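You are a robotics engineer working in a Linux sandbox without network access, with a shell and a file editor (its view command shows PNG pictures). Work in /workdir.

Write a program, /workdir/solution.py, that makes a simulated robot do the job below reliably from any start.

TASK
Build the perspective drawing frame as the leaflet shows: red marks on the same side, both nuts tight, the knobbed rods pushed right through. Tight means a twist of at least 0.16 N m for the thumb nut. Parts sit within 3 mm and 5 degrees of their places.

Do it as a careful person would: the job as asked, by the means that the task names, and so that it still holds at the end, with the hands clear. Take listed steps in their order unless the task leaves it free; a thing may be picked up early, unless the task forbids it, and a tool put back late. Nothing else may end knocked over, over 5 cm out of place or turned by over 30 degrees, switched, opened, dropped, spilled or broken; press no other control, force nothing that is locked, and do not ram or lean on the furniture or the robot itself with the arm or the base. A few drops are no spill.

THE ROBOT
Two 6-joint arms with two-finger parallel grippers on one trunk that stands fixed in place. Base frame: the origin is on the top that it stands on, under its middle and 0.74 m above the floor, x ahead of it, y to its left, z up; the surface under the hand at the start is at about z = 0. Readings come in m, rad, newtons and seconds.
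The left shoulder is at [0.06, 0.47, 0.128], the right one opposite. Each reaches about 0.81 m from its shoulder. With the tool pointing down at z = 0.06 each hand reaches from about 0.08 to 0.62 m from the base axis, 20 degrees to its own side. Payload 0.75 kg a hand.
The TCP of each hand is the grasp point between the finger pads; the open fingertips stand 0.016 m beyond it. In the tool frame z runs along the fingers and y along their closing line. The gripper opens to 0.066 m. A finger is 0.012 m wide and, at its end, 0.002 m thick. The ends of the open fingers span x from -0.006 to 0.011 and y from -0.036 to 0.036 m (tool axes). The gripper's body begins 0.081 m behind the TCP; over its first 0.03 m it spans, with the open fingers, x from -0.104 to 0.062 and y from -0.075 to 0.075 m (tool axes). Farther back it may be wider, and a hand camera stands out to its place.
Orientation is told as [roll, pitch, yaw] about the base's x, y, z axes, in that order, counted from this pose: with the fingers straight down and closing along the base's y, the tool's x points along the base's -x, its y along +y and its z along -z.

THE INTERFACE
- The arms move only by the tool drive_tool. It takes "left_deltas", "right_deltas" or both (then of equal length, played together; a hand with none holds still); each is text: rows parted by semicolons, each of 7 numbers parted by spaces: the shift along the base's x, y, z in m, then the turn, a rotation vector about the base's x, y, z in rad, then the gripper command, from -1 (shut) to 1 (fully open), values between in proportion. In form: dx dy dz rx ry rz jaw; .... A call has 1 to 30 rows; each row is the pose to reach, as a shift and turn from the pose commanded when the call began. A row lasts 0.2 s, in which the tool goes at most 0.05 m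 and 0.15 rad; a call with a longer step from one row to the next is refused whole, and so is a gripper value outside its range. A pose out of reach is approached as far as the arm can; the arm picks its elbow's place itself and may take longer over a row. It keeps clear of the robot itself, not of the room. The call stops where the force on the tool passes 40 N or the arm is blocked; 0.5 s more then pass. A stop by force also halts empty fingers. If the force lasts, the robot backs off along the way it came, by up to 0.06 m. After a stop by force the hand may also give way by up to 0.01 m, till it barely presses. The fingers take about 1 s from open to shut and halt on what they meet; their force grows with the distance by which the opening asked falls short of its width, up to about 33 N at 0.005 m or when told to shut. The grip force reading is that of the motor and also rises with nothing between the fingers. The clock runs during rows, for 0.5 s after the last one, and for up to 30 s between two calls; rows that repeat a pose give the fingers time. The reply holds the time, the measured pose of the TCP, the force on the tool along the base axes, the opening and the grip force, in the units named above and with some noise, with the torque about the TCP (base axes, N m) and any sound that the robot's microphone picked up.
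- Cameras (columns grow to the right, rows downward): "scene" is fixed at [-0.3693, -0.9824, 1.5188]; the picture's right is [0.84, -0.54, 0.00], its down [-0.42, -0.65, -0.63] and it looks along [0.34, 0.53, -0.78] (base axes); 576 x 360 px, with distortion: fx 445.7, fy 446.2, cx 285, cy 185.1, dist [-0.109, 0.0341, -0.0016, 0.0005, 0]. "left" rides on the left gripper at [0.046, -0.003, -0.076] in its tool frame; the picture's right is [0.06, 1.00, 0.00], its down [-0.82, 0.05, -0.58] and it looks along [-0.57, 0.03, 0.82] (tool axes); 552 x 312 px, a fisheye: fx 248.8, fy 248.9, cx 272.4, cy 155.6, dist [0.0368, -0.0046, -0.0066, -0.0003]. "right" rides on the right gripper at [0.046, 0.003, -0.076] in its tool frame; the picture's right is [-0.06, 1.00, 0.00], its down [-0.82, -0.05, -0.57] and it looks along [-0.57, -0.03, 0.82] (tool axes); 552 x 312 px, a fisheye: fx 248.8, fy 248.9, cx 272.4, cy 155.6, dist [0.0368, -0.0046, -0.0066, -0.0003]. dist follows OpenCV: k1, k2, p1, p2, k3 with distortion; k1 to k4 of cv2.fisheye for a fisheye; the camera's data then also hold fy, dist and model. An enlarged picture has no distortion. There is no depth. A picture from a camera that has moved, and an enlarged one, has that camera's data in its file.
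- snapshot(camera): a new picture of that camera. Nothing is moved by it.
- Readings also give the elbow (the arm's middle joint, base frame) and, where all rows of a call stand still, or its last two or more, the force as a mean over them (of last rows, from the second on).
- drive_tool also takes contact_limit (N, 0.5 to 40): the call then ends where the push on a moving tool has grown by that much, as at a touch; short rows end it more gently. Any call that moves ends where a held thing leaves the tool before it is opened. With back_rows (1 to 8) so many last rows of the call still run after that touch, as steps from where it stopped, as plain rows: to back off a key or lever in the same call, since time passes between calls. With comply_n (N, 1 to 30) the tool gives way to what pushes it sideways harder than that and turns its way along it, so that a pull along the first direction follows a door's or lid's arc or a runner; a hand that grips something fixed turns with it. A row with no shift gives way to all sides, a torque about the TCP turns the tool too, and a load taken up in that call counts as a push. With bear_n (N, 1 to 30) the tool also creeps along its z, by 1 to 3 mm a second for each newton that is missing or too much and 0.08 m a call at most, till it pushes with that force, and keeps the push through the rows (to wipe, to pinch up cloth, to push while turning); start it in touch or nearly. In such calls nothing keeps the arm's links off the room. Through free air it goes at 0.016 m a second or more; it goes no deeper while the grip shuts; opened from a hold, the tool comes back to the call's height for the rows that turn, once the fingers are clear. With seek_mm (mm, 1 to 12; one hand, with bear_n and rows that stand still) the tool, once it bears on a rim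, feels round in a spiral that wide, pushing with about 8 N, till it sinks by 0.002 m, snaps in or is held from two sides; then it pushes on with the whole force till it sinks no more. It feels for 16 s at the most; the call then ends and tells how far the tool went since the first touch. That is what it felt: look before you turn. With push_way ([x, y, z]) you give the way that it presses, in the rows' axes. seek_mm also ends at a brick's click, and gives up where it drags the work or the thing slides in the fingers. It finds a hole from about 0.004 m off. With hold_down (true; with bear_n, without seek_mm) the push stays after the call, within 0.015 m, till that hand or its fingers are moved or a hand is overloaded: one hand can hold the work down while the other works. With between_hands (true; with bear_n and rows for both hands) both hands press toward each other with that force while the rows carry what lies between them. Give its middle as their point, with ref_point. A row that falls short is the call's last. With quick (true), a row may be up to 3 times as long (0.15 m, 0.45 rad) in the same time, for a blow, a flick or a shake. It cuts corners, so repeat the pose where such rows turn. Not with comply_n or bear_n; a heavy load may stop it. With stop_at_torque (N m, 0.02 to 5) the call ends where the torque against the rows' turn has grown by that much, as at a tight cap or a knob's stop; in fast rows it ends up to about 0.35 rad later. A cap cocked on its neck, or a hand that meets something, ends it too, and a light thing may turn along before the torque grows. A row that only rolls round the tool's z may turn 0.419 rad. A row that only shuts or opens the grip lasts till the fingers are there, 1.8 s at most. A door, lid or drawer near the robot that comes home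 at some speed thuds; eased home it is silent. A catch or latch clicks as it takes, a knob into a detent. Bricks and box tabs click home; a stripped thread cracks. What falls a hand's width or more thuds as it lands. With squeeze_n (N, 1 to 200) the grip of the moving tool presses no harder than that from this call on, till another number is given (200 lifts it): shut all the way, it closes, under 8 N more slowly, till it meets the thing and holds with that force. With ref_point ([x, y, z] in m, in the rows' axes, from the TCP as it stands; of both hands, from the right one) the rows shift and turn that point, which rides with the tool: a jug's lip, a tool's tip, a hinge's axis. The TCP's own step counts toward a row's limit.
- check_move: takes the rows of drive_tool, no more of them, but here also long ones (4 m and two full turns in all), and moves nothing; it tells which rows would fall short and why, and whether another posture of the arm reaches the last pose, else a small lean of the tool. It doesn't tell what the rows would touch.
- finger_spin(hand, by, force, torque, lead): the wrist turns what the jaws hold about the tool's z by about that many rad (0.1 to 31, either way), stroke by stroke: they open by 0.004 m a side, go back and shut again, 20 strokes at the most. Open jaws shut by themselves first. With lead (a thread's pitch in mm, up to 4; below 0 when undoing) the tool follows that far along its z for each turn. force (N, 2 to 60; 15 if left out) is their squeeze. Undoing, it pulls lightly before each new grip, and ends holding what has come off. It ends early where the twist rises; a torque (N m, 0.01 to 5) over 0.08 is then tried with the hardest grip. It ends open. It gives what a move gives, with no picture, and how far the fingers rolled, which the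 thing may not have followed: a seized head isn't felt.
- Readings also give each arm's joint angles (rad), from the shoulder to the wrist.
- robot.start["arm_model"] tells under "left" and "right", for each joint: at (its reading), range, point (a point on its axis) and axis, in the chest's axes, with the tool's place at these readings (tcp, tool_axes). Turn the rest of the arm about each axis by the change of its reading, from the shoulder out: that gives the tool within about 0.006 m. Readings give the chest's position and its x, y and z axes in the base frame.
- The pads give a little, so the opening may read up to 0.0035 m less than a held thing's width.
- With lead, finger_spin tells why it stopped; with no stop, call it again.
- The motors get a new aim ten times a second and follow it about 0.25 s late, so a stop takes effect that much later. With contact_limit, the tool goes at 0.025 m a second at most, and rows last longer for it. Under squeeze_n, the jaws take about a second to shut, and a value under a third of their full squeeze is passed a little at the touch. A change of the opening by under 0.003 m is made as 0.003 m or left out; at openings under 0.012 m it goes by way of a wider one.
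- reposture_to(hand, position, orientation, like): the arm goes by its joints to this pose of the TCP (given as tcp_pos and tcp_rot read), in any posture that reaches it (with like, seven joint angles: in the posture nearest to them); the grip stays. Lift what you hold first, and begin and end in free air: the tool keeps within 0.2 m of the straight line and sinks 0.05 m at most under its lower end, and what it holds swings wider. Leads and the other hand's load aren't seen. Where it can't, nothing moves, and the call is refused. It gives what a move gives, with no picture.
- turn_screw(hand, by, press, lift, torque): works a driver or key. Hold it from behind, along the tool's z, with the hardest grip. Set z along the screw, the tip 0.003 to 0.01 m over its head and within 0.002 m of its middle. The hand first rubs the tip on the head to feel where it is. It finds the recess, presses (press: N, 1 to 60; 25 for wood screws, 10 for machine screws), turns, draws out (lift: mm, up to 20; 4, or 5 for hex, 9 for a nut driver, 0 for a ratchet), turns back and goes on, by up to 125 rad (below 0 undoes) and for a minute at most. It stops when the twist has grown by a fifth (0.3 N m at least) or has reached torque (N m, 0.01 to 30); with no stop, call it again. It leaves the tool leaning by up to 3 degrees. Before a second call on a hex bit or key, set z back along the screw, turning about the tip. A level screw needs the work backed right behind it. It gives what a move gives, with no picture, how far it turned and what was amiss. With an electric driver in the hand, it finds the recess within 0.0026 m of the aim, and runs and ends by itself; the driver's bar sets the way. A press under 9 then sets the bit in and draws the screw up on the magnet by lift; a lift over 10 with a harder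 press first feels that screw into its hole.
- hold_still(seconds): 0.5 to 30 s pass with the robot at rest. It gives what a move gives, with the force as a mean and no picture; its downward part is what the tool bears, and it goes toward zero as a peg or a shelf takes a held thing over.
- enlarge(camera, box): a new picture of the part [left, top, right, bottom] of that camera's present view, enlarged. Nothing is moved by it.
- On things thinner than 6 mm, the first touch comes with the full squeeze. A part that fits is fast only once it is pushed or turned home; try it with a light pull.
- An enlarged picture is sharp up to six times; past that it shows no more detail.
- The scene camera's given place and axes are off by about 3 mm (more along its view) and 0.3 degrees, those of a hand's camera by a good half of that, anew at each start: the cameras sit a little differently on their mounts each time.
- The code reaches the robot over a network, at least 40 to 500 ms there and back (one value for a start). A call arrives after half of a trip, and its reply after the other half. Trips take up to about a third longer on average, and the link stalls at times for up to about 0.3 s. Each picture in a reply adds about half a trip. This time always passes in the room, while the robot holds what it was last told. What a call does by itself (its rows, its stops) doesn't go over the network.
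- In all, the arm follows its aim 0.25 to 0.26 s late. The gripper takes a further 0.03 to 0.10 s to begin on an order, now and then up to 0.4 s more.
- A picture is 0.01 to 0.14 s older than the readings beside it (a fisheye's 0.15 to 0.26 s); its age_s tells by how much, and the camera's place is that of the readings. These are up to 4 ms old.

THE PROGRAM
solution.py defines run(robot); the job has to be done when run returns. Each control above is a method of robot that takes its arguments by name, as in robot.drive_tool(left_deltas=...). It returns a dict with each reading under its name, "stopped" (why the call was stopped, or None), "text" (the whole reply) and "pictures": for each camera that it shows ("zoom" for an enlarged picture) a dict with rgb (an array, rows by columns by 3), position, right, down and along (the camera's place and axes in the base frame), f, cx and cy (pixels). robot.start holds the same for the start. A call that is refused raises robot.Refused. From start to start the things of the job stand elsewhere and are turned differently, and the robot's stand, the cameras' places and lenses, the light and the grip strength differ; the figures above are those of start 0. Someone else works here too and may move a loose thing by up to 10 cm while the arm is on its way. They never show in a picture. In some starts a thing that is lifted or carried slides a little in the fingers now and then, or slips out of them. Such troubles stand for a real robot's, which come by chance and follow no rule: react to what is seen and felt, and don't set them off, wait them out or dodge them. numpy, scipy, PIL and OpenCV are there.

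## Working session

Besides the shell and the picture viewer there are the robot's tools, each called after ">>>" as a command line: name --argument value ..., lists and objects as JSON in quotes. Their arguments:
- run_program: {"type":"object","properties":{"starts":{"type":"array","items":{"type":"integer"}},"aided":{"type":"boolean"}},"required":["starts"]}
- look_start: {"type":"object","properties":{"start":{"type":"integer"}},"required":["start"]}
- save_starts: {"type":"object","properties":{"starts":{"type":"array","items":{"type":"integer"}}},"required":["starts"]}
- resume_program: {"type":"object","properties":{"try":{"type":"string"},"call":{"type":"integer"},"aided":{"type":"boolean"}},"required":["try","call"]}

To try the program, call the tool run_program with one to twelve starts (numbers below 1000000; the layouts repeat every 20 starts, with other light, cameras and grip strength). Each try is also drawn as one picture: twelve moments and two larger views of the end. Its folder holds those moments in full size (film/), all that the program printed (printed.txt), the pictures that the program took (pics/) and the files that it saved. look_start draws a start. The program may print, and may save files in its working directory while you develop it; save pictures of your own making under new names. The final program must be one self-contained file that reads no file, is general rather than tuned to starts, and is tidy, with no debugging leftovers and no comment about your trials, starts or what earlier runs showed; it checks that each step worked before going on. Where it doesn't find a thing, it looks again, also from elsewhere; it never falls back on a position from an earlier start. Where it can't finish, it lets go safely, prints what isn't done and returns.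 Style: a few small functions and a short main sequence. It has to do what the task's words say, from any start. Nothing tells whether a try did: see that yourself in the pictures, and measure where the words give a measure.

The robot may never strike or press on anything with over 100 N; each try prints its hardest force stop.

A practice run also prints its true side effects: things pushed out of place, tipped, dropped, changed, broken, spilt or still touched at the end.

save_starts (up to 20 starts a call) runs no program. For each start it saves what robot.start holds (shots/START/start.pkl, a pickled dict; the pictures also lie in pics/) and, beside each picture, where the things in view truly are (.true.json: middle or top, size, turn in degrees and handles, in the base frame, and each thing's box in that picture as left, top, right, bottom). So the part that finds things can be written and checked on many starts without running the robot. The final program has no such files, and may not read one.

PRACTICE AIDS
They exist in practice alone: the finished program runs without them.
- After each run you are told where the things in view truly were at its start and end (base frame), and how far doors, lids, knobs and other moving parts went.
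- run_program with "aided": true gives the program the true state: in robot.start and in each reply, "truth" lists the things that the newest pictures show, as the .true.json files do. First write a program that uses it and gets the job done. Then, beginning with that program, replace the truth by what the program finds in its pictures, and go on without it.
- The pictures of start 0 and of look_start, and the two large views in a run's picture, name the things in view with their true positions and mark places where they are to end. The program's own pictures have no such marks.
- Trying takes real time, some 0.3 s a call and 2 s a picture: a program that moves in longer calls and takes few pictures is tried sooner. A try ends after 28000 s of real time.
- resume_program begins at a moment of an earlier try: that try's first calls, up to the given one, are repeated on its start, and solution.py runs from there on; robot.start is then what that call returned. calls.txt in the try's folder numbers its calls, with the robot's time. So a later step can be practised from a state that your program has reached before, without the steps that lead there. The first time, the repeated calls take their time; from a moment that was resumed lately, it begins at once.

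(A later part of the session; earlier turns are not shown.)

```bash
cd /workdir; cat src/f_arm.py src/h_world.py
```

```text
# ---------------------------------------------------------------- one arm

OPEN = 0.066
RUN_UP, MOST_SAG = 0.014, np.repeat([7 * MM, 1.5 * DEG], 3)
DROOP = np.array([0, 42, 30, 100, 100, 0]) * 1e-3
STIFFNESS = np.array([82.0, 205.0, 236.0, 54.0, 68.0, 23.0])


class Trouble(Exception):
    """A step did not work out."""


def levers(side, q):
    """The lever that the hand's weight has about each joint."""
    T, points, axes = arm_frames(side, q)
    return (np.cross(apply(T, -0.1 * Z) - points, -Z) * axes).sum(1)


def droop(side, q):
    """How far the hand's weight bends each joint."""
    return DROOP * levers(side, q)


def dead_band(side, q):
    """How far friction makes each joint trail its command."""
    return np.array([5, max(30 * abs(levers(side, q)[1]) - 2.5, 4), 7, 1.5, 1.5, 4]) * 1e-3


class Hand(Body):
    """The true pose of a hand, from its joint readings and from what these are off by."""

    jitter = spread(0.15, 0.03)

    def __init__(self, side):
        super().__init__(side + " hand")
        self.side, self.error, self.q = side, np.zeros(10), np.zeros(6)

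    def error_basis(self, q):
        """Joint errors for each unknown: six offsets, and sag in step with the hand's weight."""
        load = levers(self.side, q) / (1, 0.4, 0.3, 0.1, 0.1, 1)
        return np.hstack([np.eye(6), np.diag(load)[:, 1:5]])

    def read(self, q):
        self.q, self.true_q = q, q + self.error_basis(q) @ self.error
        self.T = arm_frames(self.side, self.true_q)[0]

    def reading_for(self, true_q):
        return true_q - self.error_basis(true_q) @ self.error

    def rates(self):
        R = self.T[:3, :3]
        return block_diag(R.T, R.T) @ jacobian(self.side, self.true_q) @ self.error_basis(self.q)

    def correct(self, change):
        self.error = self.error + change
        self.read(self.q)


class Arm:
    """Drives one arm, allowing for the friction and softness of its joints."""

    def __init__(self, robot, side, belief):
        self.robot, self.side, self.belief = robot, side, belief
        self.hand, self.sag_doubt, self.stopped = Hand(side), 0.0, None
        mount = inv(read_pose(robot.start, side)) @ camera_pose(robot.start["pictures"][side])
        self.camera = Body("camera", T=mount, parent=self.hand)
        belief.reset(self.hand, np.diag(np.array([1.5, 1.5, 1.5, 2, 2, 2, 0.8, 0.8, 0.8, 0.8]) * DEG) ** 2)
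        belief.reset(self.camera, spread(2, 0.2))
        self.jaw, self.held, self.held_width = OPEN, None, 0
        self.hand.read(read_joints(robot.start, side))
        self.update(robot.start)
        self.resume()

    def update(self, reply):
        self.reply, self.opening = reply, reply[self.side + "_opening"]
        self.force = np.array(reply[self.side + "_force"], float)
        q = read_joints(reply, self.side)
        travel = norm(q - self.hand.q)
        self.belief.loosen(self.hand, np.diag([1] * 6 + [0] * 4) * (0.12 * DEG) ** 2 * (travel + 0.01))
        self.sag_doubt += 10 * travel
        self.hand.read(q)
        self.hand.shape = hand_shape(round(self.opening / MM * 2) / 2)

    @property
    def holding(self):
        return self.held is not None and self.opening > max(self.held_width / 2, 0.0015)

    def joints_for(self, T):
        """Joint angles for a pose; at the joints' limits, those that bring the hand, or what it holds, closest to it."""
        error, point = self.hand.true_q - self.hand.q, self.held.T if self.held else np.eye(4)
        low, high = JOINT_LOW + np.maximum(error, 0) + 0.02, JOINT_HIGH + np.minimum(error, 0) - 0.02
        q = joint_angles(self.side, T)
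        if (np.clip(q, low, high) == q).all():
            return q
        nearest = least_squares(lambda q: gap(arm_frames(self.side, q)[0] @ point, T @ point) * np.repeat([1, 0.05], 3),
                                np.clip(q, low, high), bounds=(low, high))
        if norm(nearest.fun) > 0.012:
            raise Trouble(f"a pose is out of the {self.side} arm's reach")
        return nearest.x

    def play(self, rows, **options):
        text = "; ".join(" ".join(f"{v:.5f}" for v in (*row, self.jaw / OPEN * 2 - 1)) for row in rows)
        self.update(self.robot.drive_tool(**{self.side + "_deltas": text}, **options))
        self.aim, self.stopped = moved(self.aim, rows[-1]), self.reply["stopped"]
        if self.stopped or "out of reach" in self.reply["text"]:
            self.resume()
        return self.stopped

    def send(self, poses, **options):
        """Play commanded poses, in as many calls as they need. Returns why it stopped, if it did."""
        rows, last = [], self.aim
        for T in poses:
            d = gap(last, T)
            count = int(max(norm(d[:3]) / 0.045, norm(d[3:]) / 0.14)) + 1
            rows += [moved(last, d * (k + 1) / count) for k in range(count)]
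            last = T
        for first in range(0, len(rows), 30):
            if self.play([gap(self.aim, T) for T in rows[first:first + 30]], **options):
                break
        return self.stopped

    def roll(self, by, step=0.4, **options):
        """Turn the hand about its own z. Returns why it stopped, if it did."""
        angles = np.r_[np.linspace(0, by, int(abs(by) / step) + 2)[1:], by]
        return self.play([np.r_[0, 0, 0, self.aim[:3, 2] * a] for a in angles], **options)

    @property
    def rolled(self):
        return SIDE[self.side] * self.hand.q[5]

    @property
    def twist(self):
        """The torque with which the hand turns about its z, the wrist's friction included."""
        return -float(self.hand.T[:3, 2] @ self.reply[self.side + "_torque"])

    def resume(self):
        """Command the pose that the hand is at, so that it is known again after the robot has chosen one by itself."""
        self.sag, self.sag_doubt = np.zeros(6), 1.0
        self.aim = arm_frames(self.side, np.clip(self.hand.q - droop(self.side, self.hand.q), -3.04, 3.04))[0]
        turned = Rotation.from_matrix(self.aim[:3, :3] @ DOWN).as_euler("xyz")
        with contextlib.suppress(self.robot.Refused):
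            self.update(self.robot.reposture_to(hand=self.side, position=self.aim[:3, 3].tolist(), orientation=turned.tolist(),
                                                like=list(self.reply[self.side + "_joint angles"])))

    def commands(self, joints, push):
        """Poses to command for true joint angles, each joint led by its dead band and by its share of a push; and the joints' last runs."""
        last, run, poses = self.hand.q.copy(), np.zeros(6), []
        band = dead_band(self.side, last)
        rest = 0.5 * np.clip(joint_angles(self.side, moved(self.aim, self.sag)) + droop(self.side, last) - last, -band, band)
        for q, wrench in zip(map(self.hand.reading_for, joints), np.broadcast_to(push, (len(joints), 6))):
            step = (q - last) * (np.abs(q - last) > 1e-3)
            run, last = np.where(step * run < 0, step, run + step), last + step
            lead = np.where(run, np.sign(run) * dead_band(self.side, q), rest) + jacobian(self.side, q).T @ wrench / STIFFNESS
            poses.append(moved(arm_frames(self.side, q + lead - droop(self.side, q))[0], -self.sag))
        return poses, run

    def follow(self, joints, push=None):
        """Go through true joint angles. Without a push the hand is taken to be free, and what it misses by is allowed for from then on."""
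        poses, run = self.commands(joints, 0.0 if push is None else push)
        stopped = self.send(poses + poses[-1:])
        if push is None and not stopped:
            gain, miss = self.sag_doubt / (self.sag_doubt + 1), (self.hand.true_q - joints[-1]) * (np.abs(run) > 0.7 * RUN_UP)
            self.sag = np.clip(self.sag + gain * jacobian(self.side, joints[-1]) @ miss, -MOST_SAG, MOST_SAG)
            self.sag_doubt = gain + 0.2
        return stopped

    def feel(self, start, end):
        """Go along a line in short steps, till something holds the hand back; tells whether it got to the end."""
        joints, way, lags = self.line(start, end, 1.5 * MM), unit(gap(start, end)[:3]), []
        for q, command in zip(joints, self.commands(joints, 0.0)[0]):
            stopped = self.send([command])
            lags.append(gap(self.hand.T, arm_frames(self.side, q)[0])[:3] @ way)
            if stopped or lags[-1] > min(lags) + 2.8 * MM:
                note('   feel stopped', f1(lags), f1(self.force, 1))
                return False
        note('   feel', f1(lags), f1(self.force, 1))
        return True

    def line(self, start, end, step):
        """Joint angles along a straight way that ends gently."""
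        d = gap(start, end)
        count = int(max(norm(d[:3]) / step, norm(d[3:]) / (4 * step))) + 1
        return [self.joints_for(moved(start, d * k / count)) for k in (*range(1, count), count - 0.3, count)]

    def go(self, joints, push=None):
        """A move that has to go through."""
        stopped = self.follow(joints, push)
        if stopped:
            raise Trouble(f"the {self.side} arm was stopped: {stopped}")

    def glide(self, T, step=0.008, push=None):
        self.go(self.line(self.hand.T, T, step), push)

    def run_up(self, T, back):
        """Joint angles that lead to a pose from a shift farther back, such that no joint has to start from rest at the end."""
        goal = self.joints_for(T)
        run = goal - self.joints_for(shift(back) @ T)
        run = np.where(run > -1e-3, np.maximum(run, RUN_UP), np.minimum(run, -RUN_UP))
        return self.line(self.hand.T, shift(back) @ T, 0.01) + [goal - run * share for share in (1, 1, 0.65, 0.3, 0.1, 0)]

    def settle(self, T, back, tip=(0, 0, 0)):
        """Come to a pose from farther back, and again till the tip (in the hand's axes) is close to its place."""
        for _ in range(3):
            self.go(self.run_up(T, back))
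            miss = apply(T, tip) - apply(self.hand.T, tip)
            if norm(np.cross(miss, unit(back))) < 1.6 * MM and abs(miss @ unit(back)) < 2.2 * MM:
                break

    def rise(self, height):
        """Go up to this height, drawing in toward the shoulder as far as the reach asks."""
        up = shift(Z * max(height - self.hand.T[2, 3], 0)) @ self.hand.T
        inward = (shoulder(self.side) - up[:3, 3]) * (1, 1, 0)
        poses = [shift(inward * share) @ up for share in np.arange(0, 0.5, 0.05)]
        self.glide(next((T for T in poses if within_limits(joint_angles(self.side, T), 0.1)), self.hand.T), 0.02)

    def relax(self):
        """Stop pressing on whatever the hand touches."""
        self.follow([self.hand.true_q], np.zeros(6))

    def grip(self, width, **options):
        self.jaw = float(np.clip(width, 0, OPEN))
        self.send([self.aim], **options)

    def picture(self, point, half_angle):
        """An enlarged picture from the hand's camera toward a point."""
        ray = unit(apply(inv(self.camera.world), point))
        lens = self.robot.start["pictures"][self.side]
        height, width = lens["rgb"].shape[:2]
        u, v = unit(ray[:2]) * angle(ray, Z) * lens["f"] + (lens["cx"], lens["cy"])
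        half = half_angle * lens["f"]
        u, v = np.clip(u, half, width - half), np.clip(v, 4, height - 4)
        tall = min(half, v, height - v)
        box = [int(round(k)) for k in (u - half, v - tall, u + half, v + tall)]
        return View(self.robot.enlarge(camera=self.side, box=box)["pictures"]["zoom"], self.camera)


# ---------------------------------------------------------------- finding things and getting about

SURVEY = ((0.12, 0.25, 70, 0), (0.20, 0.10, 30, 0), (0.38, 0.20, 10, 10), (0.42, 0.40, 0, 5), (0.22, 0.45, 0, -5))
SECOND_SURVEY = ((0.15, 0.33, 110, 0), (0.27, 0.14, 70, 10), (0.40, 0.28, -30, 12), (0.36, 0.50, 50, 0), (0.30, 0.33, -40, 0))
PARK, HIGH = (0.20, 0.42, 0, 0), 0.29
SIGHT_LINE = rot(-Y * 18 * DEG) @ Z
FROM_ABOVE = [(-0.2, 0, 1), (-0.6, 0, 1), (-0.4, 0.5, 1), (-0.4, -0.5, 1), (0.2, 0.4, 1), (0.2, -0.4, 1)]
FACING_THE_ROBOT = (-120 * DEG, -60 * DEG)
ON_TOP, LEANING = spread((6, 6, 0), (0, 0, 4)), spread((6, 6, 10), (9, 9, 4))
SLACK = {"upright": spread((0.5, 0.5, 0.3), (0.3, 0.3, 1)), "rod": spread((0.5, 0.5, 0.3), (2.5, 2.5, 0)),
         "peep sight": spread((0.7, 0.7, 0.3), (2, 2, 2)), "knobbed rod": spread((0.4, 0.7, 3), (0.3, 0.1, 0))}


def overhead(side, x, y, yaw, tilt):
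    """A hand pose above all things on the table, mirrored for the right arm."""
    return pose(rot(Z * SIDE[side] * yaw * DEG) @ rot(-Y * tilt * DEG) @ DOWN, (x, -SIDE[side] * y, HIGH))


def in_axes(T, cov):
    """A pose covariance given about some frame, in the axes of a body that stands at T in that frame."""
    R = T[:3, :3].T
    carry = np.block([[R, R @ np.cross(np.eye(3), T[:3, 3]).T], [np.zeros((3, 3)), R]])
    return carry @ cov @ carry.T


class Thing(Body):
    """A thing on the table."""

    def __init__(self, name, T=None, parent=None):
        self.kind = KINDS[name]
        super().__init__(name, self.kind.shape, T, parent)
        self.seat, self.origin, self.destination = None, None, None

    @property
    def built(self):
        return self.seat is not None

    def yaws(self, rest):
        """The range of turns on the table that covers all the ways in which it can look."""
        return FACING_THE_ROBOT if self.name == "leaflet" else (0, 2 * math.pi / (len(self.kind.twins) if rest[2, 2] > 0.9 else 1))

    @property
    def middle(self):
        return apply(self.world, self.shape.skin.mean(0))

    def surroundings(self, reach):
        """The area of the table that it may have got to, with its middle no farther off than this."""
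        reach += norm(self.shape.skin.mean(0))
        return self.middle[:2] - reach, self.middle[:2] + reach


class World:
    """The arms, and what is known of the things before them."""

    def __init__(self, robot):
        self.robot, self.belief, self.things, self.in_work = robot, Belief(), [], None
        self.arms = [Arm(robot, side, self.belief) for side in SIDE]
        self.trunk = Body("robot", robot_shape())

    def named(self, name):
        return [thing for thing in self.things if thing.name == name]

    def other(self, arm):
        return self.arms[arm is self.arms[0]]

    def obstacles(self, without=None):
        return [self.trunk] + [thing for thing in self.things if without not in thing.chain()]

    def travel(self, arm, T):
        """Take the hand to a pose along a free way."""
        tool = merged([arm.hand] + [arm.held] * bool(arm.held), inv(arm.hand.T))
        tool.add(hand_shape(round(arm.jaw / MM)), np.eye(4))
        room, ends = Room(arm.side, self.obstacles(arm.held) + [self.other(arm).hand]), (arm.hand.true_q, arm.joints_for(T))
        path = room.route(tool, *ends, 0.15) or room.route(tool, *ends, 0.02)
        if not path:
            raise Trouble(f"the {arm.side} arm finds no free way")
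        rows = []
        for a, b in zip(path, path[1:]):
            count = int(max(sweep(a, b) / 0.03, np.abs(b - a).max() / 0.13)) + 1
            rows += [a + (b - a) * share for share in np.r_[np.arange(1, count), count - 0.3, count] / count]
        arm.go(rows)

    def park(self, arm):
        T = overhead(arm.side, *PARK)
        if norm(gap(arm.hand.T, T)[:3]) > 0.03:
            self.travel(arm, T)

    def fit(self, view, body, least=0.6):
        view.recall()
        return self.belief.fit(view, body, self.things + [view.camera.parent], least)

    def nudged(self, thing, mm):
        """Allow for the thing having been nudged sideways by about this much."""
        self.belief.loosen(thing, in_axes(pose(thing.T[:3, :3]), spread((mm, mm, 0), (0, 0, 0.4 * mm))))

    def confirm(self, arm, thing, point, half_angle):
        """Correct the poses of a thing and of what it stands in; it has to be found."""
        view, chain = arm.picture(point, half_angle), thing.chain()[::-1]
        for mm, loose in ((1, 0), (4, 1)):
            for body in chain[:-1] or chain:
                self.nudged(body, mm)
            self.belief.loosen(thing, spread(3, 2) * loose * bool(thing.parent))
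            if [self.fit(view, body).share for body in chain][-1] >= 0.6:
                return
        raise Trouble(f"the {thing.name} is not where it was")

    def now(self):
        """Set the models of the hands back to the present, after work on older pictures."""
        for arm in self.arms:
            arm.update(arm.reply)

    def survey(self, stations):
        """Pictures of the whole table from both hands."""
        views = []
        for arm in self.arms:
            self.park(self.other(arm))
            arm.jaw = OPEN
            for station in stations:
                self.travel(arm, overhead(arm.side, *station))
                views.append(arm.picture(apply(arm.hand.T, 0.3 * Z), 0.6))
                self.fit(views[-1], arm.hand, 0.7)
                if station is stations[1]:
                    views += [arm.picture((0.55, 0, 0.1), 0.7), arm.picture((0.5, 0, 0), 0.4)]
        return views

    def look_from(self, point, sides, distance, half_angle):
        """A picture of the point from one of these sides, by whichever hand gets there with ease."""
        turns = [(side, swing(SIGHT_LINE, -side) @ rot(SIGHT_LINE * a * DEG)) for side in unit(sides) for a in range(0, 360, 15)]
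        poses = np.array([pose(R, point + side * distance - R @ LENS) for side, R in turns])
        options = [(cost, arm, T) for arm in self.arms for cost, T in zip(strain(arm.side, poses), poses) if cost < np.inf]
        for _, arm, T in sorted(options, key=lambda option: option[0]):
            if Room(arm.side, self.obstacles()).clearance(hand_shape(66), arm.joints_for(T)) >= ROOMY:
                self.park(self.other(arm))
                arm.jaw = OPEN
                self.travel(arm, T)
                return arm.picture(point, half_angle)
        raise Trouble("no place is found to look from")

    def look_round(self, point):
        """Pictures of the place round a point from several sides, each set right by the large things in it."""
        views = []
        for side in FROM_ABOVE:
            with contextlib.suppress(Trouble):
                views.append(self.look_from(point, [side], 0.33, 0.6))
                for thing in self.things:
                    if not thing.kind.holds:
                        self.fit(views[-1], thing, 0.7)
        return views

    def take_in(self, thing, views):
        """Correct the pose of a thing from all the pictures."""
        for view in views:
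            self.fit(view, thing, 0.7)
        self.now()


class Search:
    """Looks for a thing, with all that it carries, in a set of pictures."""

    def __init__(self, world, thing, views, load=(), area=TABLE):
        self.world, self.thing, self.views, self.area, self.colour = world, thing, views, area, COLOURS.get(thing.name)
        self.known = [other for other in world.things if thing not in other.chain()]
        family = [thing, *load] + [other for other in world.things if thing in other.chain()[1:]]
        self.shape, self.taken = merged(family, inv(thing.world)), merged(self.known + [world.trunk])
        self.middle = thing.shape.skin.mean(0)

    def doubt(self, T, spread):
        """A covariance about the middle of the thing, along the table's axes, in the thing's own terms."""
        return in_axes(pose(T[:3, :3]) @ shift(-self.middle), spread)

    def support(self, view, T, doubt=ON_TOP):
        """How well a picture bears out that the thing stands about there, and the pose that fits it best."""
        view.recall()
        model = Body("model", self.shape, T)
        fit = Fit(view, model, [model], self.doubt(T, doubt) + spread(1, 0.5), self.known + [view.camera.parent]).search()
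        like = sample(likeness(view, self.colour, 3), fit.pixels[None]).mean() if fit.seen else 0
        self.world.now()
        return fit.seen * (fit.share * min(0.5 + like, 1) - 0.65), model.T

    def sightings(self, rests):
        """Views and poses worth a closer fit: first the best of each picture, then the second best, and so on."""
        seen = []
        for view in self.views:
            view.recall()
            covers = merged(self.known + [view.camera.parent])
            spots = [spot for rest in rests
                     for spot in sightings(view, self.shape, self.colour, rest, covers, self.area, self.thing.yaws(rest))]
            seen += [(rank, -score, view, T) for rank, (score, T) in enumerate(sorted(spots, key=lambda s: -s[0]))]
        return [(view, T) for _, _, view, T in sorted(seen, key=lambda s: s[:2])]

    def same(self, A, B):
        return any(np.abs(apply(A @ twin, self.shape.skin) - apply(B, self.shape.skin)).max() < 0.012 for twin in self.thing.kind.twins)

    def settle(self, T, doubt, views):
        """Take it that the thing stands about at this pose, and correct that from the pictures."""
        self.thing.T, self.thing.parent = T, None
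        self.world.belief.reset(self.thing, self.doubt(T, doubt))
        self.world.take_in(self.thing, views)

    def stays(self):
        """Whether the pictures show the thing about where it was."""
        if sum(self.support(view, self.thing.world)[0] - 0.5 for view in self.views) < 0:
            return False
        self.world.nudged(self.thing, 3)
        self.world.take_in(self.thing, self.views)
        return True

    def vacant(self, T):
        core = apply(T, 0.6 * self.thing.shape.skin + 0.4 * self.middle)
        return self.taken.distance(apply(T, [self.middle]), 0.01) > 0 and self.taken.distance(core, 0) > -0.004

    def candidates(self, rests, doubt):
        """Poses that the pictures agree on, best first, each with its score and its best view."""
        found = []
        for count, (view, T) in enumerate(self.sightings(rests)):
            if not any(self.same(T, other) for _, _, other in found):
                score, T = self.support(view, T, doubt)
                if score > 2 and self.vacant(T):
                    found.append((score + sum(max(self.support(v, T, doubt)[0], -5) for v in self.views if v is not view), view, T))
            if count >= 2 * len(self.views) * (doubt is LEANING) + len(self.views) and any(score > 15 for score, _, _ in found):
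                break
        note('   found', self.thing.name, [(round(f[0]), f1(f[2][:3, 3])) for f in found])
        return sorted(found, key=lambda f: -f[0])

    def closer(self, T):
        """A closer picture of the thing, if it stands at this pose."""
        middle = apply(T, self.middle)
        sides = [side for side in FROM_ABOVE if not self.taken.hides(middle + 0.3 * unit(side), middle + [0.008 * Z], 0.005)]
        return self.world.look_from(middle, sides or FROM_ABOVE, 0.28, 0.3)

    def finds(self, rests, doubt=ON_TOP):
        """Place the thing where the pictures show it to rest; a faint sighting has to stand a closer look."""
        for score, view, T in self.candidates(rests, doubt)[:4]:
            if score < 60:
                view = self.closer(T)
                close, T = self.support(view, T, doubt)
                note('closer', self.thing.name, f1(T[:3, 3]), round(close))
                score = close + np.clip(score, 0, 16)
            if score > 10:
                rest = max(rests, key=lambda rest: rest[2, :3] @ T[2, :3] - abs(rest[2, 3] - T[2, 3]))
                level = flat(*T[:2, 3], yaw_of(T @ inv(rest))) @ rest
                self.settle(level if doubt is ON_TOP else T, doubt, dict.fromkeys([view] + self.views))
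                if doubt is LEANING:
                    self.settle(self.thing.T, doubt, self.views)
                return True
        return False


def find_all(world):
    """Look over the table till every thing of the job is found."""
    missing, views = ["board", "stand", "rest", "rail", "leaflet", "nut", "nut", "post"], []
    for arm in world.arms:
        arm.rise(HIGH)
    for stations in (SURVEY, SECOND_SURVEY):
        views += world.survey(stations)
        for name in list(missing):
            thing = Thing(name)
            load = [Thing(kind, T, thing) for kind, T in STOCK.get(name, [])]
            if Search(world, thing, views, load).finds(thing.kind.rests):
                missing.remove(name)
                world.things += [thing, *load]
                for part in load:
                    world.belief.reset(part, SLACK[part.name])
        if not missing:
            return
    if missing != ["leaflet"]:
        raise Trouble("not found: " + ", ".join(missing))
```

```bash
cd /workdir; cat src/i_carry.py src/j_board.py src/l_check.py src/m_main.py
```

```text
# ---------------------------------------------------------------- choosing how to carry a part

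BACK, LIFT, HOVER = 0.055, 0.04, 0.03
GAPE = 0.018
FINGERTIP = np.array([(-1.1, 0, 16.1), (8.9, 0, 16.1)]) * MM
Carry = collections.namedtuple("Carry", "cost arm hold goal")
Relay = collections.namedtuple("Relay", "cost carry parent pose")


def strain(side, T):
    """A cost for hand poses that grows as joints near their limits."""
    margin = leeway(joint_angles(side, T))
    return np.where(margin.min(-1) > 0.07, (np.maximum(1 - margin / 0.45, 0) ** 2).sum(-1), np.inf)


def station_poses(T, out):
    """Where the hand passes as it comes to grip at T, or lets go there, and as it carries the part along out."""
    drawn = [T + np.pad(out[..., None] * share, [(0, 0)] * (out.ndim - 1) + [(0, 1), (3, 0)]) for share in (0.5, 1)]
    return [T, T @ shift(-Z * BACK / 2), T @ shift(-Z * BACK)] + drawn


def open_hand(hold):
    return hand_shape(round(min(hold.width + GAPE, OPEN) / MM))


def station_cost(room, hold, T, out):
    """A cost that grows as the hand comes closer to things; endless where it would touch them."""
    least = ROOMY
    for P in station_poses(T, out):
        least = min(least, room.clearance(open_hand(hold), joint_angles(room.side, P)))
        if least < 0.002:
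            return np.inf
    return 4 * max(1 - least / 0.012, 0) ** 2


def off_the_top(hold, T, below):
    """The hold on a part at T, raised where need be to keep the fingertips off the table and off a shape below."""
    tips = apply(T @ hold.pose, np.vstack([FINGERTIP + Y * side * (hold.width + GAPE) / 2 for side in (-1, 1)]))
    lack = 0.0025 - below.distance(tips, min(tips[:, 2].min(), 0.0025))
    if not 0 < lack < 0.009:
        return hold
    return Hold(inv(T) @ shift(Z * lack) @ T @ hold.pose, hold.width, hold.cost + lack / 0.008, hold.overlap - lack)


def holds_at(part, T, below):
    return [off_the_top(hold, T, below) for hold in part.kind.holds + part.kind.spare_holds]


def plan_carry(world, part, start, goals, depth=0, arms=None, ways=None, planned=()):
    """The best arm, hold and goal for taking the part from start (None: it is held) to one of the goal poses."""
    ways, goals = ways or part.kind.holds + part.kind.spare_holds, np.array(goals)
    if start is not None:
        below = merged(world.obstacles(part))
        ways = [off_the_top(hold, start, below) for hold in ways]
    grips, outs = np.array([hold.pose for hold in ways]), goals[:, :3, 2] * (depth + HOVER) if depth else np.tile(Z * LIFT, (len(goals), 1))
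    best = Carry(np.inf, None, None, None)
    for arm in arms or world.arms:
        room = Room(arm.side, [*world.obstacles(part), *planned])
        costs = np.array([hold.cost for hold in ways]) + sum(strain(arm.side, P) for P in station_poses(goals[:, None] @ grips, outs[:, None])) / 2
        if start is not None:
            costs = costs + sum(strain(arm.side, P) for P in station_poses(start @ grips, Z * LIFT)) / 3

        @functools.cache
        def taking(k):
            return 0 if start is None else station_cost(room, ways[k], start @ grips[k], Z * LIFT)

        for g, k in zip(*np.unravel_index(np.argsort(costs, None), costs.shape)):
            if costs[g, k] >= best.cost - 0.1:
                break
            if costs[g, k] + taking(k) < best.cost:
                cost = costs[g, k] + taking(k) + station_cost(room, ways[k], goals[g] @ grips[k], outs[g])
                best = Carry(cost, arm, ways[k], g) if cost < best.cost else best
    return best


def rest_of(part):
    """The way in which the part rests on a flat top."""
    return max(part.kind.rests, key=lambda rest: rest[2, :3] @ part.world[2, :3])


def free_spots(world, part, rests, near, keep_off=()):
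    """Poses, spot by spot and ever sparser away from near, at which the part can rest on the table or the board's slab."""
    board = world.named("board")[0]
    others = merged([world.trunk, *keep_off] + [t for t in world.things if part not in t.chain() and t is not board])
    rests = [shift(-apply(rest, part.shape.skin.mean(0)) * (1, 1, 0)) @ rest for rest in rests]
    grid, found = np.mgrid[0.07:0.5:0.02, -0.5:0.5:0.025].reshape(2, -1).T, []
    for x, y in sorted(grid, key=lambda p: norm(p - near[:2])):
        if any(norm(p - (x, y)) < 0.004 * len(found) for p in found):
            continue
        spots = []
        for rest, spin in itertools.product(rests, spins(8)):
            T = flat(x, y, 0) @ spin @ rest
            skin = apply(inv(board.world) @ T, part.shape.skin) / MM
            on_slab = (np.abs(skin[:, :2] - (0, -30)) < (112, 62)).all() and np.linalg.norm(skin[:, :2] - (0, -75), axis=1).min() > 12
            T = shift(Z * 25 * MM * on_slab) @ T
            if not any(np.allclose(T, spot @ twin) for spot in spots for twin in part.kind.twins):
                if min(others.apart(part.shape, T, 0.03), 0.03 if on_slab else board.shape.apart(part.shape, inv(board.world) @ T, 0.03)) >= 0.03:
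                    spots.append(T)
        if spots:
            found.append(np.array([x, y]))
            yield spots


def places(world, part):
    """Where the part can be left for a new grip: the stand and one of its free holes, or None and a pose on a flat top."""
    stand = world.named("stand")[0]
    for name, T in STAND_HOLES:
        if name == part.name and not any(t.parent is stand and norm(gap(t.T, T)[:3]) < 0.01 for t in world.things):
            yield stand, T
    for spots in free_spots(world, part, part.kind.rests, np.array([0.2, 0.0])):
        yield from ((None, spot) for spot in spots)


@functools.cache
def alike(name):
    """Which holds on a part come to the same, for its symmetry."""
    kind = KINDS[name]
    grips = np.array([hold.pose for hold in kind.holds + kind.spare_holds])
    return np.any([np.abs(twin @ grips[:, None] - grips).max((2, 3)) < 1e-6 for twin in kind.twins], 0)


def grip_costs(rooms, part, T, out=Z * LIFT):
    """By arm and hold, what it costs to take the part from T or to leave it there."""
    ways = holds_at(part, T, rooms[0].shape)
    grips = T @ np.array([hold.pose for hold in ways])
    costs = np.array([sum(strain(room.side, P) for P in station_poses(grips, out)) / 2 for room in rooms])
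    for a, k in np.argwhere(costs < np.inf):
        costs[a, k] += ways[k].cost / 2 + station_cost(rooms[a], ways[k], grips[k], out)
    return np.where(alike(part.name), costs[:, None], np.inf).min(-1)


def plan_relay(world, part, goal, depth):
    """How to carry the part to a place from which it can be taken on to its goal, be it by way of further places."""
    rooms = [Room(arm.side, world.obstacles(part)) for arm in world.arms]
    taking, onward = grip_costs(rooms, part, part.world), grip_costs(rooms, part, goal, goal[:3, 2] * (depth + HOVER))
    onward[:, len(part.kind.holds):] = np.inf
    spots, costs = [], np.zeros((0, *taking.shape))

    def via(other):
        return (costs + other).min((1, 2), initial=np.inf)

    for parent, T in places(world, part):
        spots.append((parent, T, parent.world @ T if parent else T))
        costs = np.concatenate([costs, [grip_costs(rooms, part, spots[-1][2])]])
        if taking.min() == np.inf or np.isfinite(via(taking) + via(onward)).sum() >= 8:
            break
    for _ in range(3):
        totals = via(taking) + via(onward)
        for k in np.argsort(totals)[:min(np.isfinite(totals).sum(), 12)]:
            parent, T, spot = spots[k]
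            carry = plan_carry(world, part, part.world, spot @ part.kind.twins, ways=holds_at(part, spot, rooms[0].shape))
            if carry.arm:
                return Relay(totals[k], carry, parent, T @ part.kind.twins[carry.goal])
        onward = (costs + via(onward)[:, None, None]).min(0, initial=np.inf)
    return Relay(np.inf, None, None, None)


# ---------------------------------------------------------------- pushing the board within reach

WORK_POSE, WORK_LEEWAY = np.array([0.22, 0.025, -90 * DEG]), np.array([0.025, 0.035, 13 * DEG])
FRAME = Shape().block((-110, 50, 37), (110, 86, 190))
SIDE_SPOTS = [turn(Z * way * DEG) @ at(-depth, share * (half - 18), 0)
              for way, depth, half in ((0, 120, 100), (90, 100, 120), (180, 120, 100), (270, 100, 120))
              for share in (-1, -0.5, 0, 0.5, 1)]
PUSHERS = [turn(X * lean * DEG) @ turn(-Y * tilt * DEG) @ spins(2)[edge] @ pose(DOWN) @ shift(-FINGERTIP[edge])
           for edge, tilt, leans in ((0, 15, [0]), (1, 8, [0]), (1, 0, [-20, 20]), (0, -4, [-15, 15]), (1, -10, [-20, 0, 20]))
           for lean in leans]
BOARD_FRICTION, FRICTION_RADIUS, STAND_OFF, MOST_LAG = 18.0, 0.115, 0.014, 0.055
STROKE_STEP, STROKE_STEPS = 0.012, 7
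MAP_CELL, MAP_CORNER, MAP_SIZE, MAP_LAYER = 0.003, np.array([-0.3, -0.75]), (500, 400), 0.015
Stroke = collections.namedtuple("Stroke", "side spot pusher track")


def lever(spot):
    """The lever about the board's middle of a push square to its side."""
    return np.cross(spot[:3, 3], spot[:3, 0])[2]


def slide(states, spot):
    """The track (step, state) along which a push takes the board from each of its states (x, y, yaw)."""
    rate, track = lever(spot) / FRICTION_RADIUS ** 2, [states]
    for _ in range(STROKE_STEPS):
        way = track[-1][:, 2] + yaw_of(spot) + rate * STROKE_STEP / 2
        track.append(track[-1] + STROKE_STEP * np.column_stack([np.cos(way), np.sin(way), np.full_like(way, rate)]))
    return np.array(track)


def sliding_force(boards, spot):
    return (boards @ spot)[..., :3, 0] * BOARD_FRICTION / math.hypot(1, lever(spot) / FRICTION_RADIUS)


def pushing_hand(spot, pusher, off=0.0):
    """The hand in the board's axes, with its fingertips half way down the side and this far off it."""
    return spot @ shift((-off, 0, 25 * MM if spot[1, 3] > 45 * MM else 13 * MM)) @ pusher


def distance_maps(bodies):
    """For a stack of heights: how far each cell of the table is from what stands higher; below zero inside it."""
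    free = np.ones((20, *MAP_SIZE), np.uint8)
    for corners in merged(bodies).corners:
        points = np.linspace(corners[:, None], corners[None], 20).reshape(-1, 3)
        cells = np.round((points[:, :2] - MAP_CORNER) / MAP_CELL).astype(np.int32)
        for k, layer in enumerate(free[:int(points[:, 2].max() / MAP_LAYER) + 2]):
            cv2.fillConvexPoly(layer, cv2.convexHull(cells[points[:, 2] >= (k - 1) * MAP_LAYER]), 0)
    return np.array([cv2.distanceTransform(f, cv2.DIST_L2, 5) - cv2.distanceTransform(1 - f, cv2.DIST_L2, 5) for f in free]) * MAP_CELL


def underside(points, cell):
    """The lowest of the points in each cell of a grid."""
    points = points[np.argsort(points[:, 2])]
    return points[np.unique(np.round(points[:, :2] / cell), axis=0, return_index=True)[1]]


def placed(states, points):
    c, s = np.cos(states[..., 2:]), np.sin(states[..., 2:])
    return states[..., :1] + c * points[:, 0] - s * points[:, 1], states[..., 1:2] + s * points[:, 0] + c * points[:, 1]


def map_clearance(maps, states, points):
    """How far points that ride with the board are from things."""
    column, row = ((v - corner) / MAP_CELL + 0.5 for v, corner in zip(placed(states, points), MAP_CORNER))
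    cell = (np.clip(v, 0, size - 1).astype(int) for v, size in zip((points[:, 2] / MAP_LAYER, row, column), maps.shape))
    return maps[tuple(cell)].min(-1)


def misfit(states, stock):
    """A cost for working with the board here: off the work pose, or with the frame close to parts still to be fetched."""
    off = states - WORK_POSE
    off[..., 2] = wrap(off[..., 2])
    x, y = placed(states, np.array([(-0.091, 0.065)]))
    near = np.hypot(x - stock[:, 0], y - stock[:, 1]).min(-1)
    return ((off / WORK_LEEWAY) ** 2).sum(-1) + (np.maximum(0.115 - near, 0) / 0.012) ** 2


def board_poses(states):
    T = np.zeros((*states.shape[:-1], 4, 4)) + np.eye(4)
    T[..., 0, 0] = T[..., 1, 1] = np.cos(states[..., 2])
    T[..., 1, 0], T[..., 0, 1], T[..., :2, 3] = np.sin(states[..., 2]), -np.sin(states[..., 2]), states[..., :2]
    return T


def steps_within_reach(maps, stroke):
    """For each track of a stroke, for how many steps the hand can push along it."""
    side, spot, pusher, track = stroke
    boards, clear = board_poses(track), pushing_hand(spot, pusher, STAND_OFF)
    hands = boards @ pushing_hand(spot, pusher)
    q, arms = joint_angles(side, hands), (hands[..., :3, 3] - shoulder(side)) * (1, 1, 0)
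    lag = np.linalg.norm(arms, axis=-1) * np.cross(arms, sliding_force(boards, spot))[..., 2] / STIFFNESS[0]
    good = within_limits(q, 0.15) & (np.abs(q - q[0]).max(-1) < 2) & (np.abs(lag) < MOST_LAG)
    good = np.logical_and.accumulate(good)
    good[good] = within_limits(joint_angles(side, shift(Z * BACK) @ boards[good] @ clear), 0.1)
    if good.any():
        good[good] = map_clearance(maps, track[good], underside(apply(clear, hand_shape(0).skin), 0.018)) > 0.012
    return np.logical_and.accumulate(good).sum(0) - 1


def strokes_at(maps, states, spot):
    """The longest strokes that can be made at a spot of the side from each of the states, without hitting anything."""
    track = slide(states, spot)
    room = map_clearance(maps, track, underside(KINDS["board"].shape.skin, 0.015) * (1, 1, 0))
    steps = np.arange(len(track))[:, None]
    free = np.logical_and.accumulate(room >= np.minimum(0.012 + 0.0015 * steps, room[0] + 0.0005 * steps)).sum(0) - 1
    longest, strokes = np.zeros(len(states), int), {}
    for pusher, side in itertools.product(PUSHERS, SIDE):
        todo = np.flatnonzero(longest < np.minimum(free, 5))
        reached = np.minimum(steps_within_reach(maps, Stroke(side, spot, pusher, track[:, todo])), free[todo])
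        for index, count in zip(todo, reached):
            if count > longest[index]:
                longest[index], strokes[index] = count, Stroke(side, spot, pusher, track[:count + 1, index])
    return strokes.items()


def plan_strokes(board, bodies):
    """The cost and the strokes of a good way to push the board to the work pose, past the bodies."""
    maps, stock = distance_maps(bodies), np.array([body.world[:3, 3] for body in bodies if body.parent])
    first = np.array([*board.T[:2, 3], yaw_of(board.T)])
    best, beam, met = (misfit(first, stock) - 0.5, []), [(first, [])], set()
    for count in range(1, 12):
        if best[0] < 0.5 * count or not beam:
            break
        states = np.array([state for state, _ in beam])
        plans = [(value, end, beam[index][1], stroke) for spot in SIDE_SPOTS for index, stroke in strokes_at(maps, states, spot)
                 for end, value in enumerate(misfit(stroke.track[1:], stock), 1)]
        beam = []
        for value, end, before, stroke in sorted(plans, key=lambda plan: plan[0]):
            cell = tuple(np.round(stroke.track[end] / (0.014, 0.014, 0.1)))
            if cell not in met and len(beam) < 200:
                met.add(cell)
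                beam.append((stroke.track[end], before + [stroke._replace(track=stroke.track[:end + 1])]))
                best = min(best, (value + 0.5 * count, beam[-1][1]), key=lambda plan: plan[0])
    return best


def push_board(world, board, stroke):
    """Make one stroke with the shut fingers against the board's side, and see where the board has gone."""
    arm, spot = world.arms[list(SIDE).index(stroke.side)], stroke.spot
    hand, clear = pushing_hand(spot, stroke.pusher), pushing_hand(spot, stroke.pusher, STAND_OFF)
    world.park(world.other(arm))
    arm.jaw = 0
    world.travel(arm, shift(Z * BACK) @ board.T @ clear)
    world.confirm(arm, board, apply(board.T, spot[:3, 3]), 0.7)
    arm.settle(board.T @ clear, Z * 0.012)
    arm.glide(board.T @ hand, 0.005)
    boards = board.T @ inv(flat(*stroke.track[0])) @ board_poses(stroke.track)
    boards = [boards[0]] * 6 + [moved(A, gap(A, B) * k / 5) for A, B in zip(boards, boards[1:]) for k in range(1, 6)]
    arm.follow([arm.joints_for(T @ hand) for T in boards],
               [np.r_[sliding_force(T, spot) * min(k / 6, 1), 0, 0, 0] for k, T in enumerate(boards, 1)])
    board.T = min(boards, key=lambda T: norm(gap(T @ hand, arm.hand.T)[:2]))
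    world.belief.loosen(board, ON_TOP * 2)
    arm.relax()
    arm.glide(shift(-STAND_OFF * (board.T @ spot)[:3, 0]) @ arm.hand.T)
    arm.rise(arm.hand.T[2, 3] + BACK)
    world.confirm(arm, board, apply(board.T, spot[:3, 3]), 0.7)


def move_board(world):
    """Make a stroke toward the work pose, or set aside a small part that is in the way; tells whether there was a need."""
    board = world.named("board")[0]
    loose = [thing for thing in world.things if thing.kind.holds and thing.parent is None]
    cost, strokes = plan_strokes(board, world.obstacles(board))
    if cost > 3:
        easy, unhindered = plan_strokes(board, [body for body in world.obstacles(board) if body not in loose])
        swept = [Body("board", board.shape, flat(*state)) for stroke in unhindered for state in stroke.track[1:]]
        if easy < cost - 3 and any(set_aside(world, part, swept + [Body("frame", FRAME, parent=swept[-1])]) for part in loose):
            return True
    if strokes:
        push_board(world, board, strokes[0])
    return bool(strokes) or any(set_aside(world, part, [Body("frame", FRAME, parent=board)]) for part in loose)


# ---------------------------------------------------------------- checking the work

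ASTRAY = {"upright": spread((0.2, 0.2, 0.3), (1, 0.2, 1)), "rail": spread((0.3, 2, 0.2), (1, 0, 0.3)),
          "nut": spread((0.2, 0.2, 1), 0), "knobbed rod": spread((0.2, 1, 3), (0.2, 0, 0)), "rod": spread(0.2, (1, 1, 0)),
          "post": spread((0.2, 0.2, 2), 0.5), "peep sight": spread((0.2, 0.2, 2), 1)}
INSPECTION = (((95, 65, 115), (0.5, -0.55, 0.65)), ((-80, 65, 115), (-0.5, -0.55, 0.65)), ((0, -75, 55), (0.6, 0.2, 0.75)))
TOLERANCE = 1.8 * MM


def stray(part):
    """How far a part that is built in stands from its place."""
    middle = part.shape.skin.mean(0)
    return norm(apply(part.T, middle) - apply(part.seat.pose, middle))


def inspect(world):
    """Look the frame over; gives the parts that are off their places."""
    board, parts = world.named("board")[0], [thing for thing in world.things if thing.built]
    for part in parts:
        world.belief.loosen(part, ASTRAY[part.name])
    for point, (x, y, z) in INSPECTION:
        sides = [board.T[:3, :3] @ side for side in ((x, y, z), (x, -y, z))]
        view = world.look_from(apply(board.T, np.multiply(point, MM)), sides, 0.2, 0.6)
        world.belief.loosen(board, spread((1, 1, 0), (0, 0, 0.4)))
        for thing in [board] + parts:
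            world.fit(view, thing)
    note('INSPECT', *[f'{p.name[:3]}{f1(apply(p.T, p.shape.skin.mean(0)) - apply(p.seat.pose, p.shape.skin.mean(0)))}' for p in parts])
    return [part for part in parts if part.name in ("knobbed rod", "post", "peep sight", "rail") and stray(part) > TOLERANCE]


def true_up(world):
    """Press home what has shifted since it was built in; the rail comes last, as it sets the frame upright."""
    for _ in range(4):
        strays = inspect(world)
        if not strays:
            return
        for part in sorted(strays, key=lambda part: part.name == "rail"):
            push_home(world, part, part.seat)
    raise Trouble("not in place: " + ", ".join(part.name for part in strays))


# ---------------------------------------------------------------- when something goes wrong

ATTEMPTS = 6


def put_back(world, arm):
    """Return the held part to where it was taken from, or else leave it at some other place."""
    part = arm.held
    for parent, T in itertools.chain([part.origin], places(world, part)):
        goals = shift(Z * 0.004) @ (parent.world @ T if parent else T) @ part.kind.twins
        carry = held_plan(world, arm, goals, 0)
        if carry.arm:
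            return leave_at(world, arm, parent, T @ part.kind.twins[carry.goal])
    raise Trouble(f"no place is found for the {part.name}")


def find_fallen(world, part, views, area):
    """Whether the pictures show a part that may lie or lean anyhow; it is then looked at from all round."""
    tops = [0, 37 * MM] + [173 * MM] * (part.name == "nut")
    rests = [shift(Z * top) @ rest for rest in part.kind.rests + LANDINGS.get(part.name, []) for top in tops]
    if not Search(world, part, views, area=area).finds(rests, LEANING):
        return False
    return Search(world, part, world.look_round(part.middle), area=part.surroundings(0.04)).finds(rests, LEANING)


def find_again(world, thing, views, area=TABLE):
    """Whether the pictures show the thing, where it was or elsewhere."""
    search = Search(world, thing, views)
    if search.stays():
        return True
    return not thing.built and (find_fallen(world, thing, views, area) if thing.kind.holds else search.finds(thing.kind.rests))


def look_again(world):
    """Look the table over anew, and search for what is no longer where it was."""
    doubted, views = [thing for thing in world.things if thing.parent is None or thing is world.in_work], []
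    for stations in (SURVEY, SECOND_SURVEY):
        views += world.survey(stations)
        doubted = [thing for thing in doubted if not find_again(world, thing, views)]
        if all(thing.built or thing.name == "leaflet" for thing in doubted):
            return
    raise Trouble("lost: " + ", ".join(thing.name for thing in doubted))


def find_dropped(world, arm):
    """Whether a part that has left the fingers is found: where it was bound for, where it came from, or below the hand."""
    part, arm.held = arm.held, None
    below, area = part.middle * (1, 1, 0) + 20 * MM * Z, part.surroundings(0.13)
    part.parent, part.T = part.destination
    world.belief.reset(part, spread(2, 2))
    arm.grip(arm.opening + GAPE)
    arm.rise(HIGH)
    views = world.look_round(below)
    if Search(world, part, views).stays():
        return True
    part.parent, part.T = part.origin
    return find_again(world, part, views, area)


def recover(world, keep):
    """Get ready for a new attempt, with the part still in the hand if it is to be kept."""
    for arm in world.arms:
        if arm.holding and keep:
            return
        if arm.holding:
            put_back(world, arm)
        elif arm.held and find_dropped(world, arm):
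            return
        arm.rise(HIGH)
    look_again(world)


def persist(world, action, *args):
    """Do an action, with a few new attempts if it fails."""
    for attempt in range(ATTEMPTS):
        try:
            if attempt:
                recover(world, keep=action is install and attempt % 2 == 1)
            return action(world, *args)
        except Trouble:
            if attempt == ATTEMPTS - 1:
                raise


def withdraw(world):
    """Leave the hands empty and clear of the work."""
    for arm in world.arms:
        try:
            if arm.holding:
                put_back(world, arm)
            arm.jaw = OPEN
            world.park(arm)
        except Trouble as trouble:
            print("The hand is not clear:", trouble)


def bring_board(world):
    """Push the board to where both hands reach all of it."""
    for _ in range(24):
        if not persist(world, move_board):
            break


def build(world):
    for step in itertools.islice(steps(world), sum(thing.built for thing in world.things), None):
        persist(world, install, *step)


def run(robot):
    world = World(robot)
    try:
        find_all(world)
        bring_board(world)
        build(world)
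        persist(world, true_up)
    except (Trouble, robot.Refused) as trouble:
        print("Not done:", trouble)
    withdraw(world)
```

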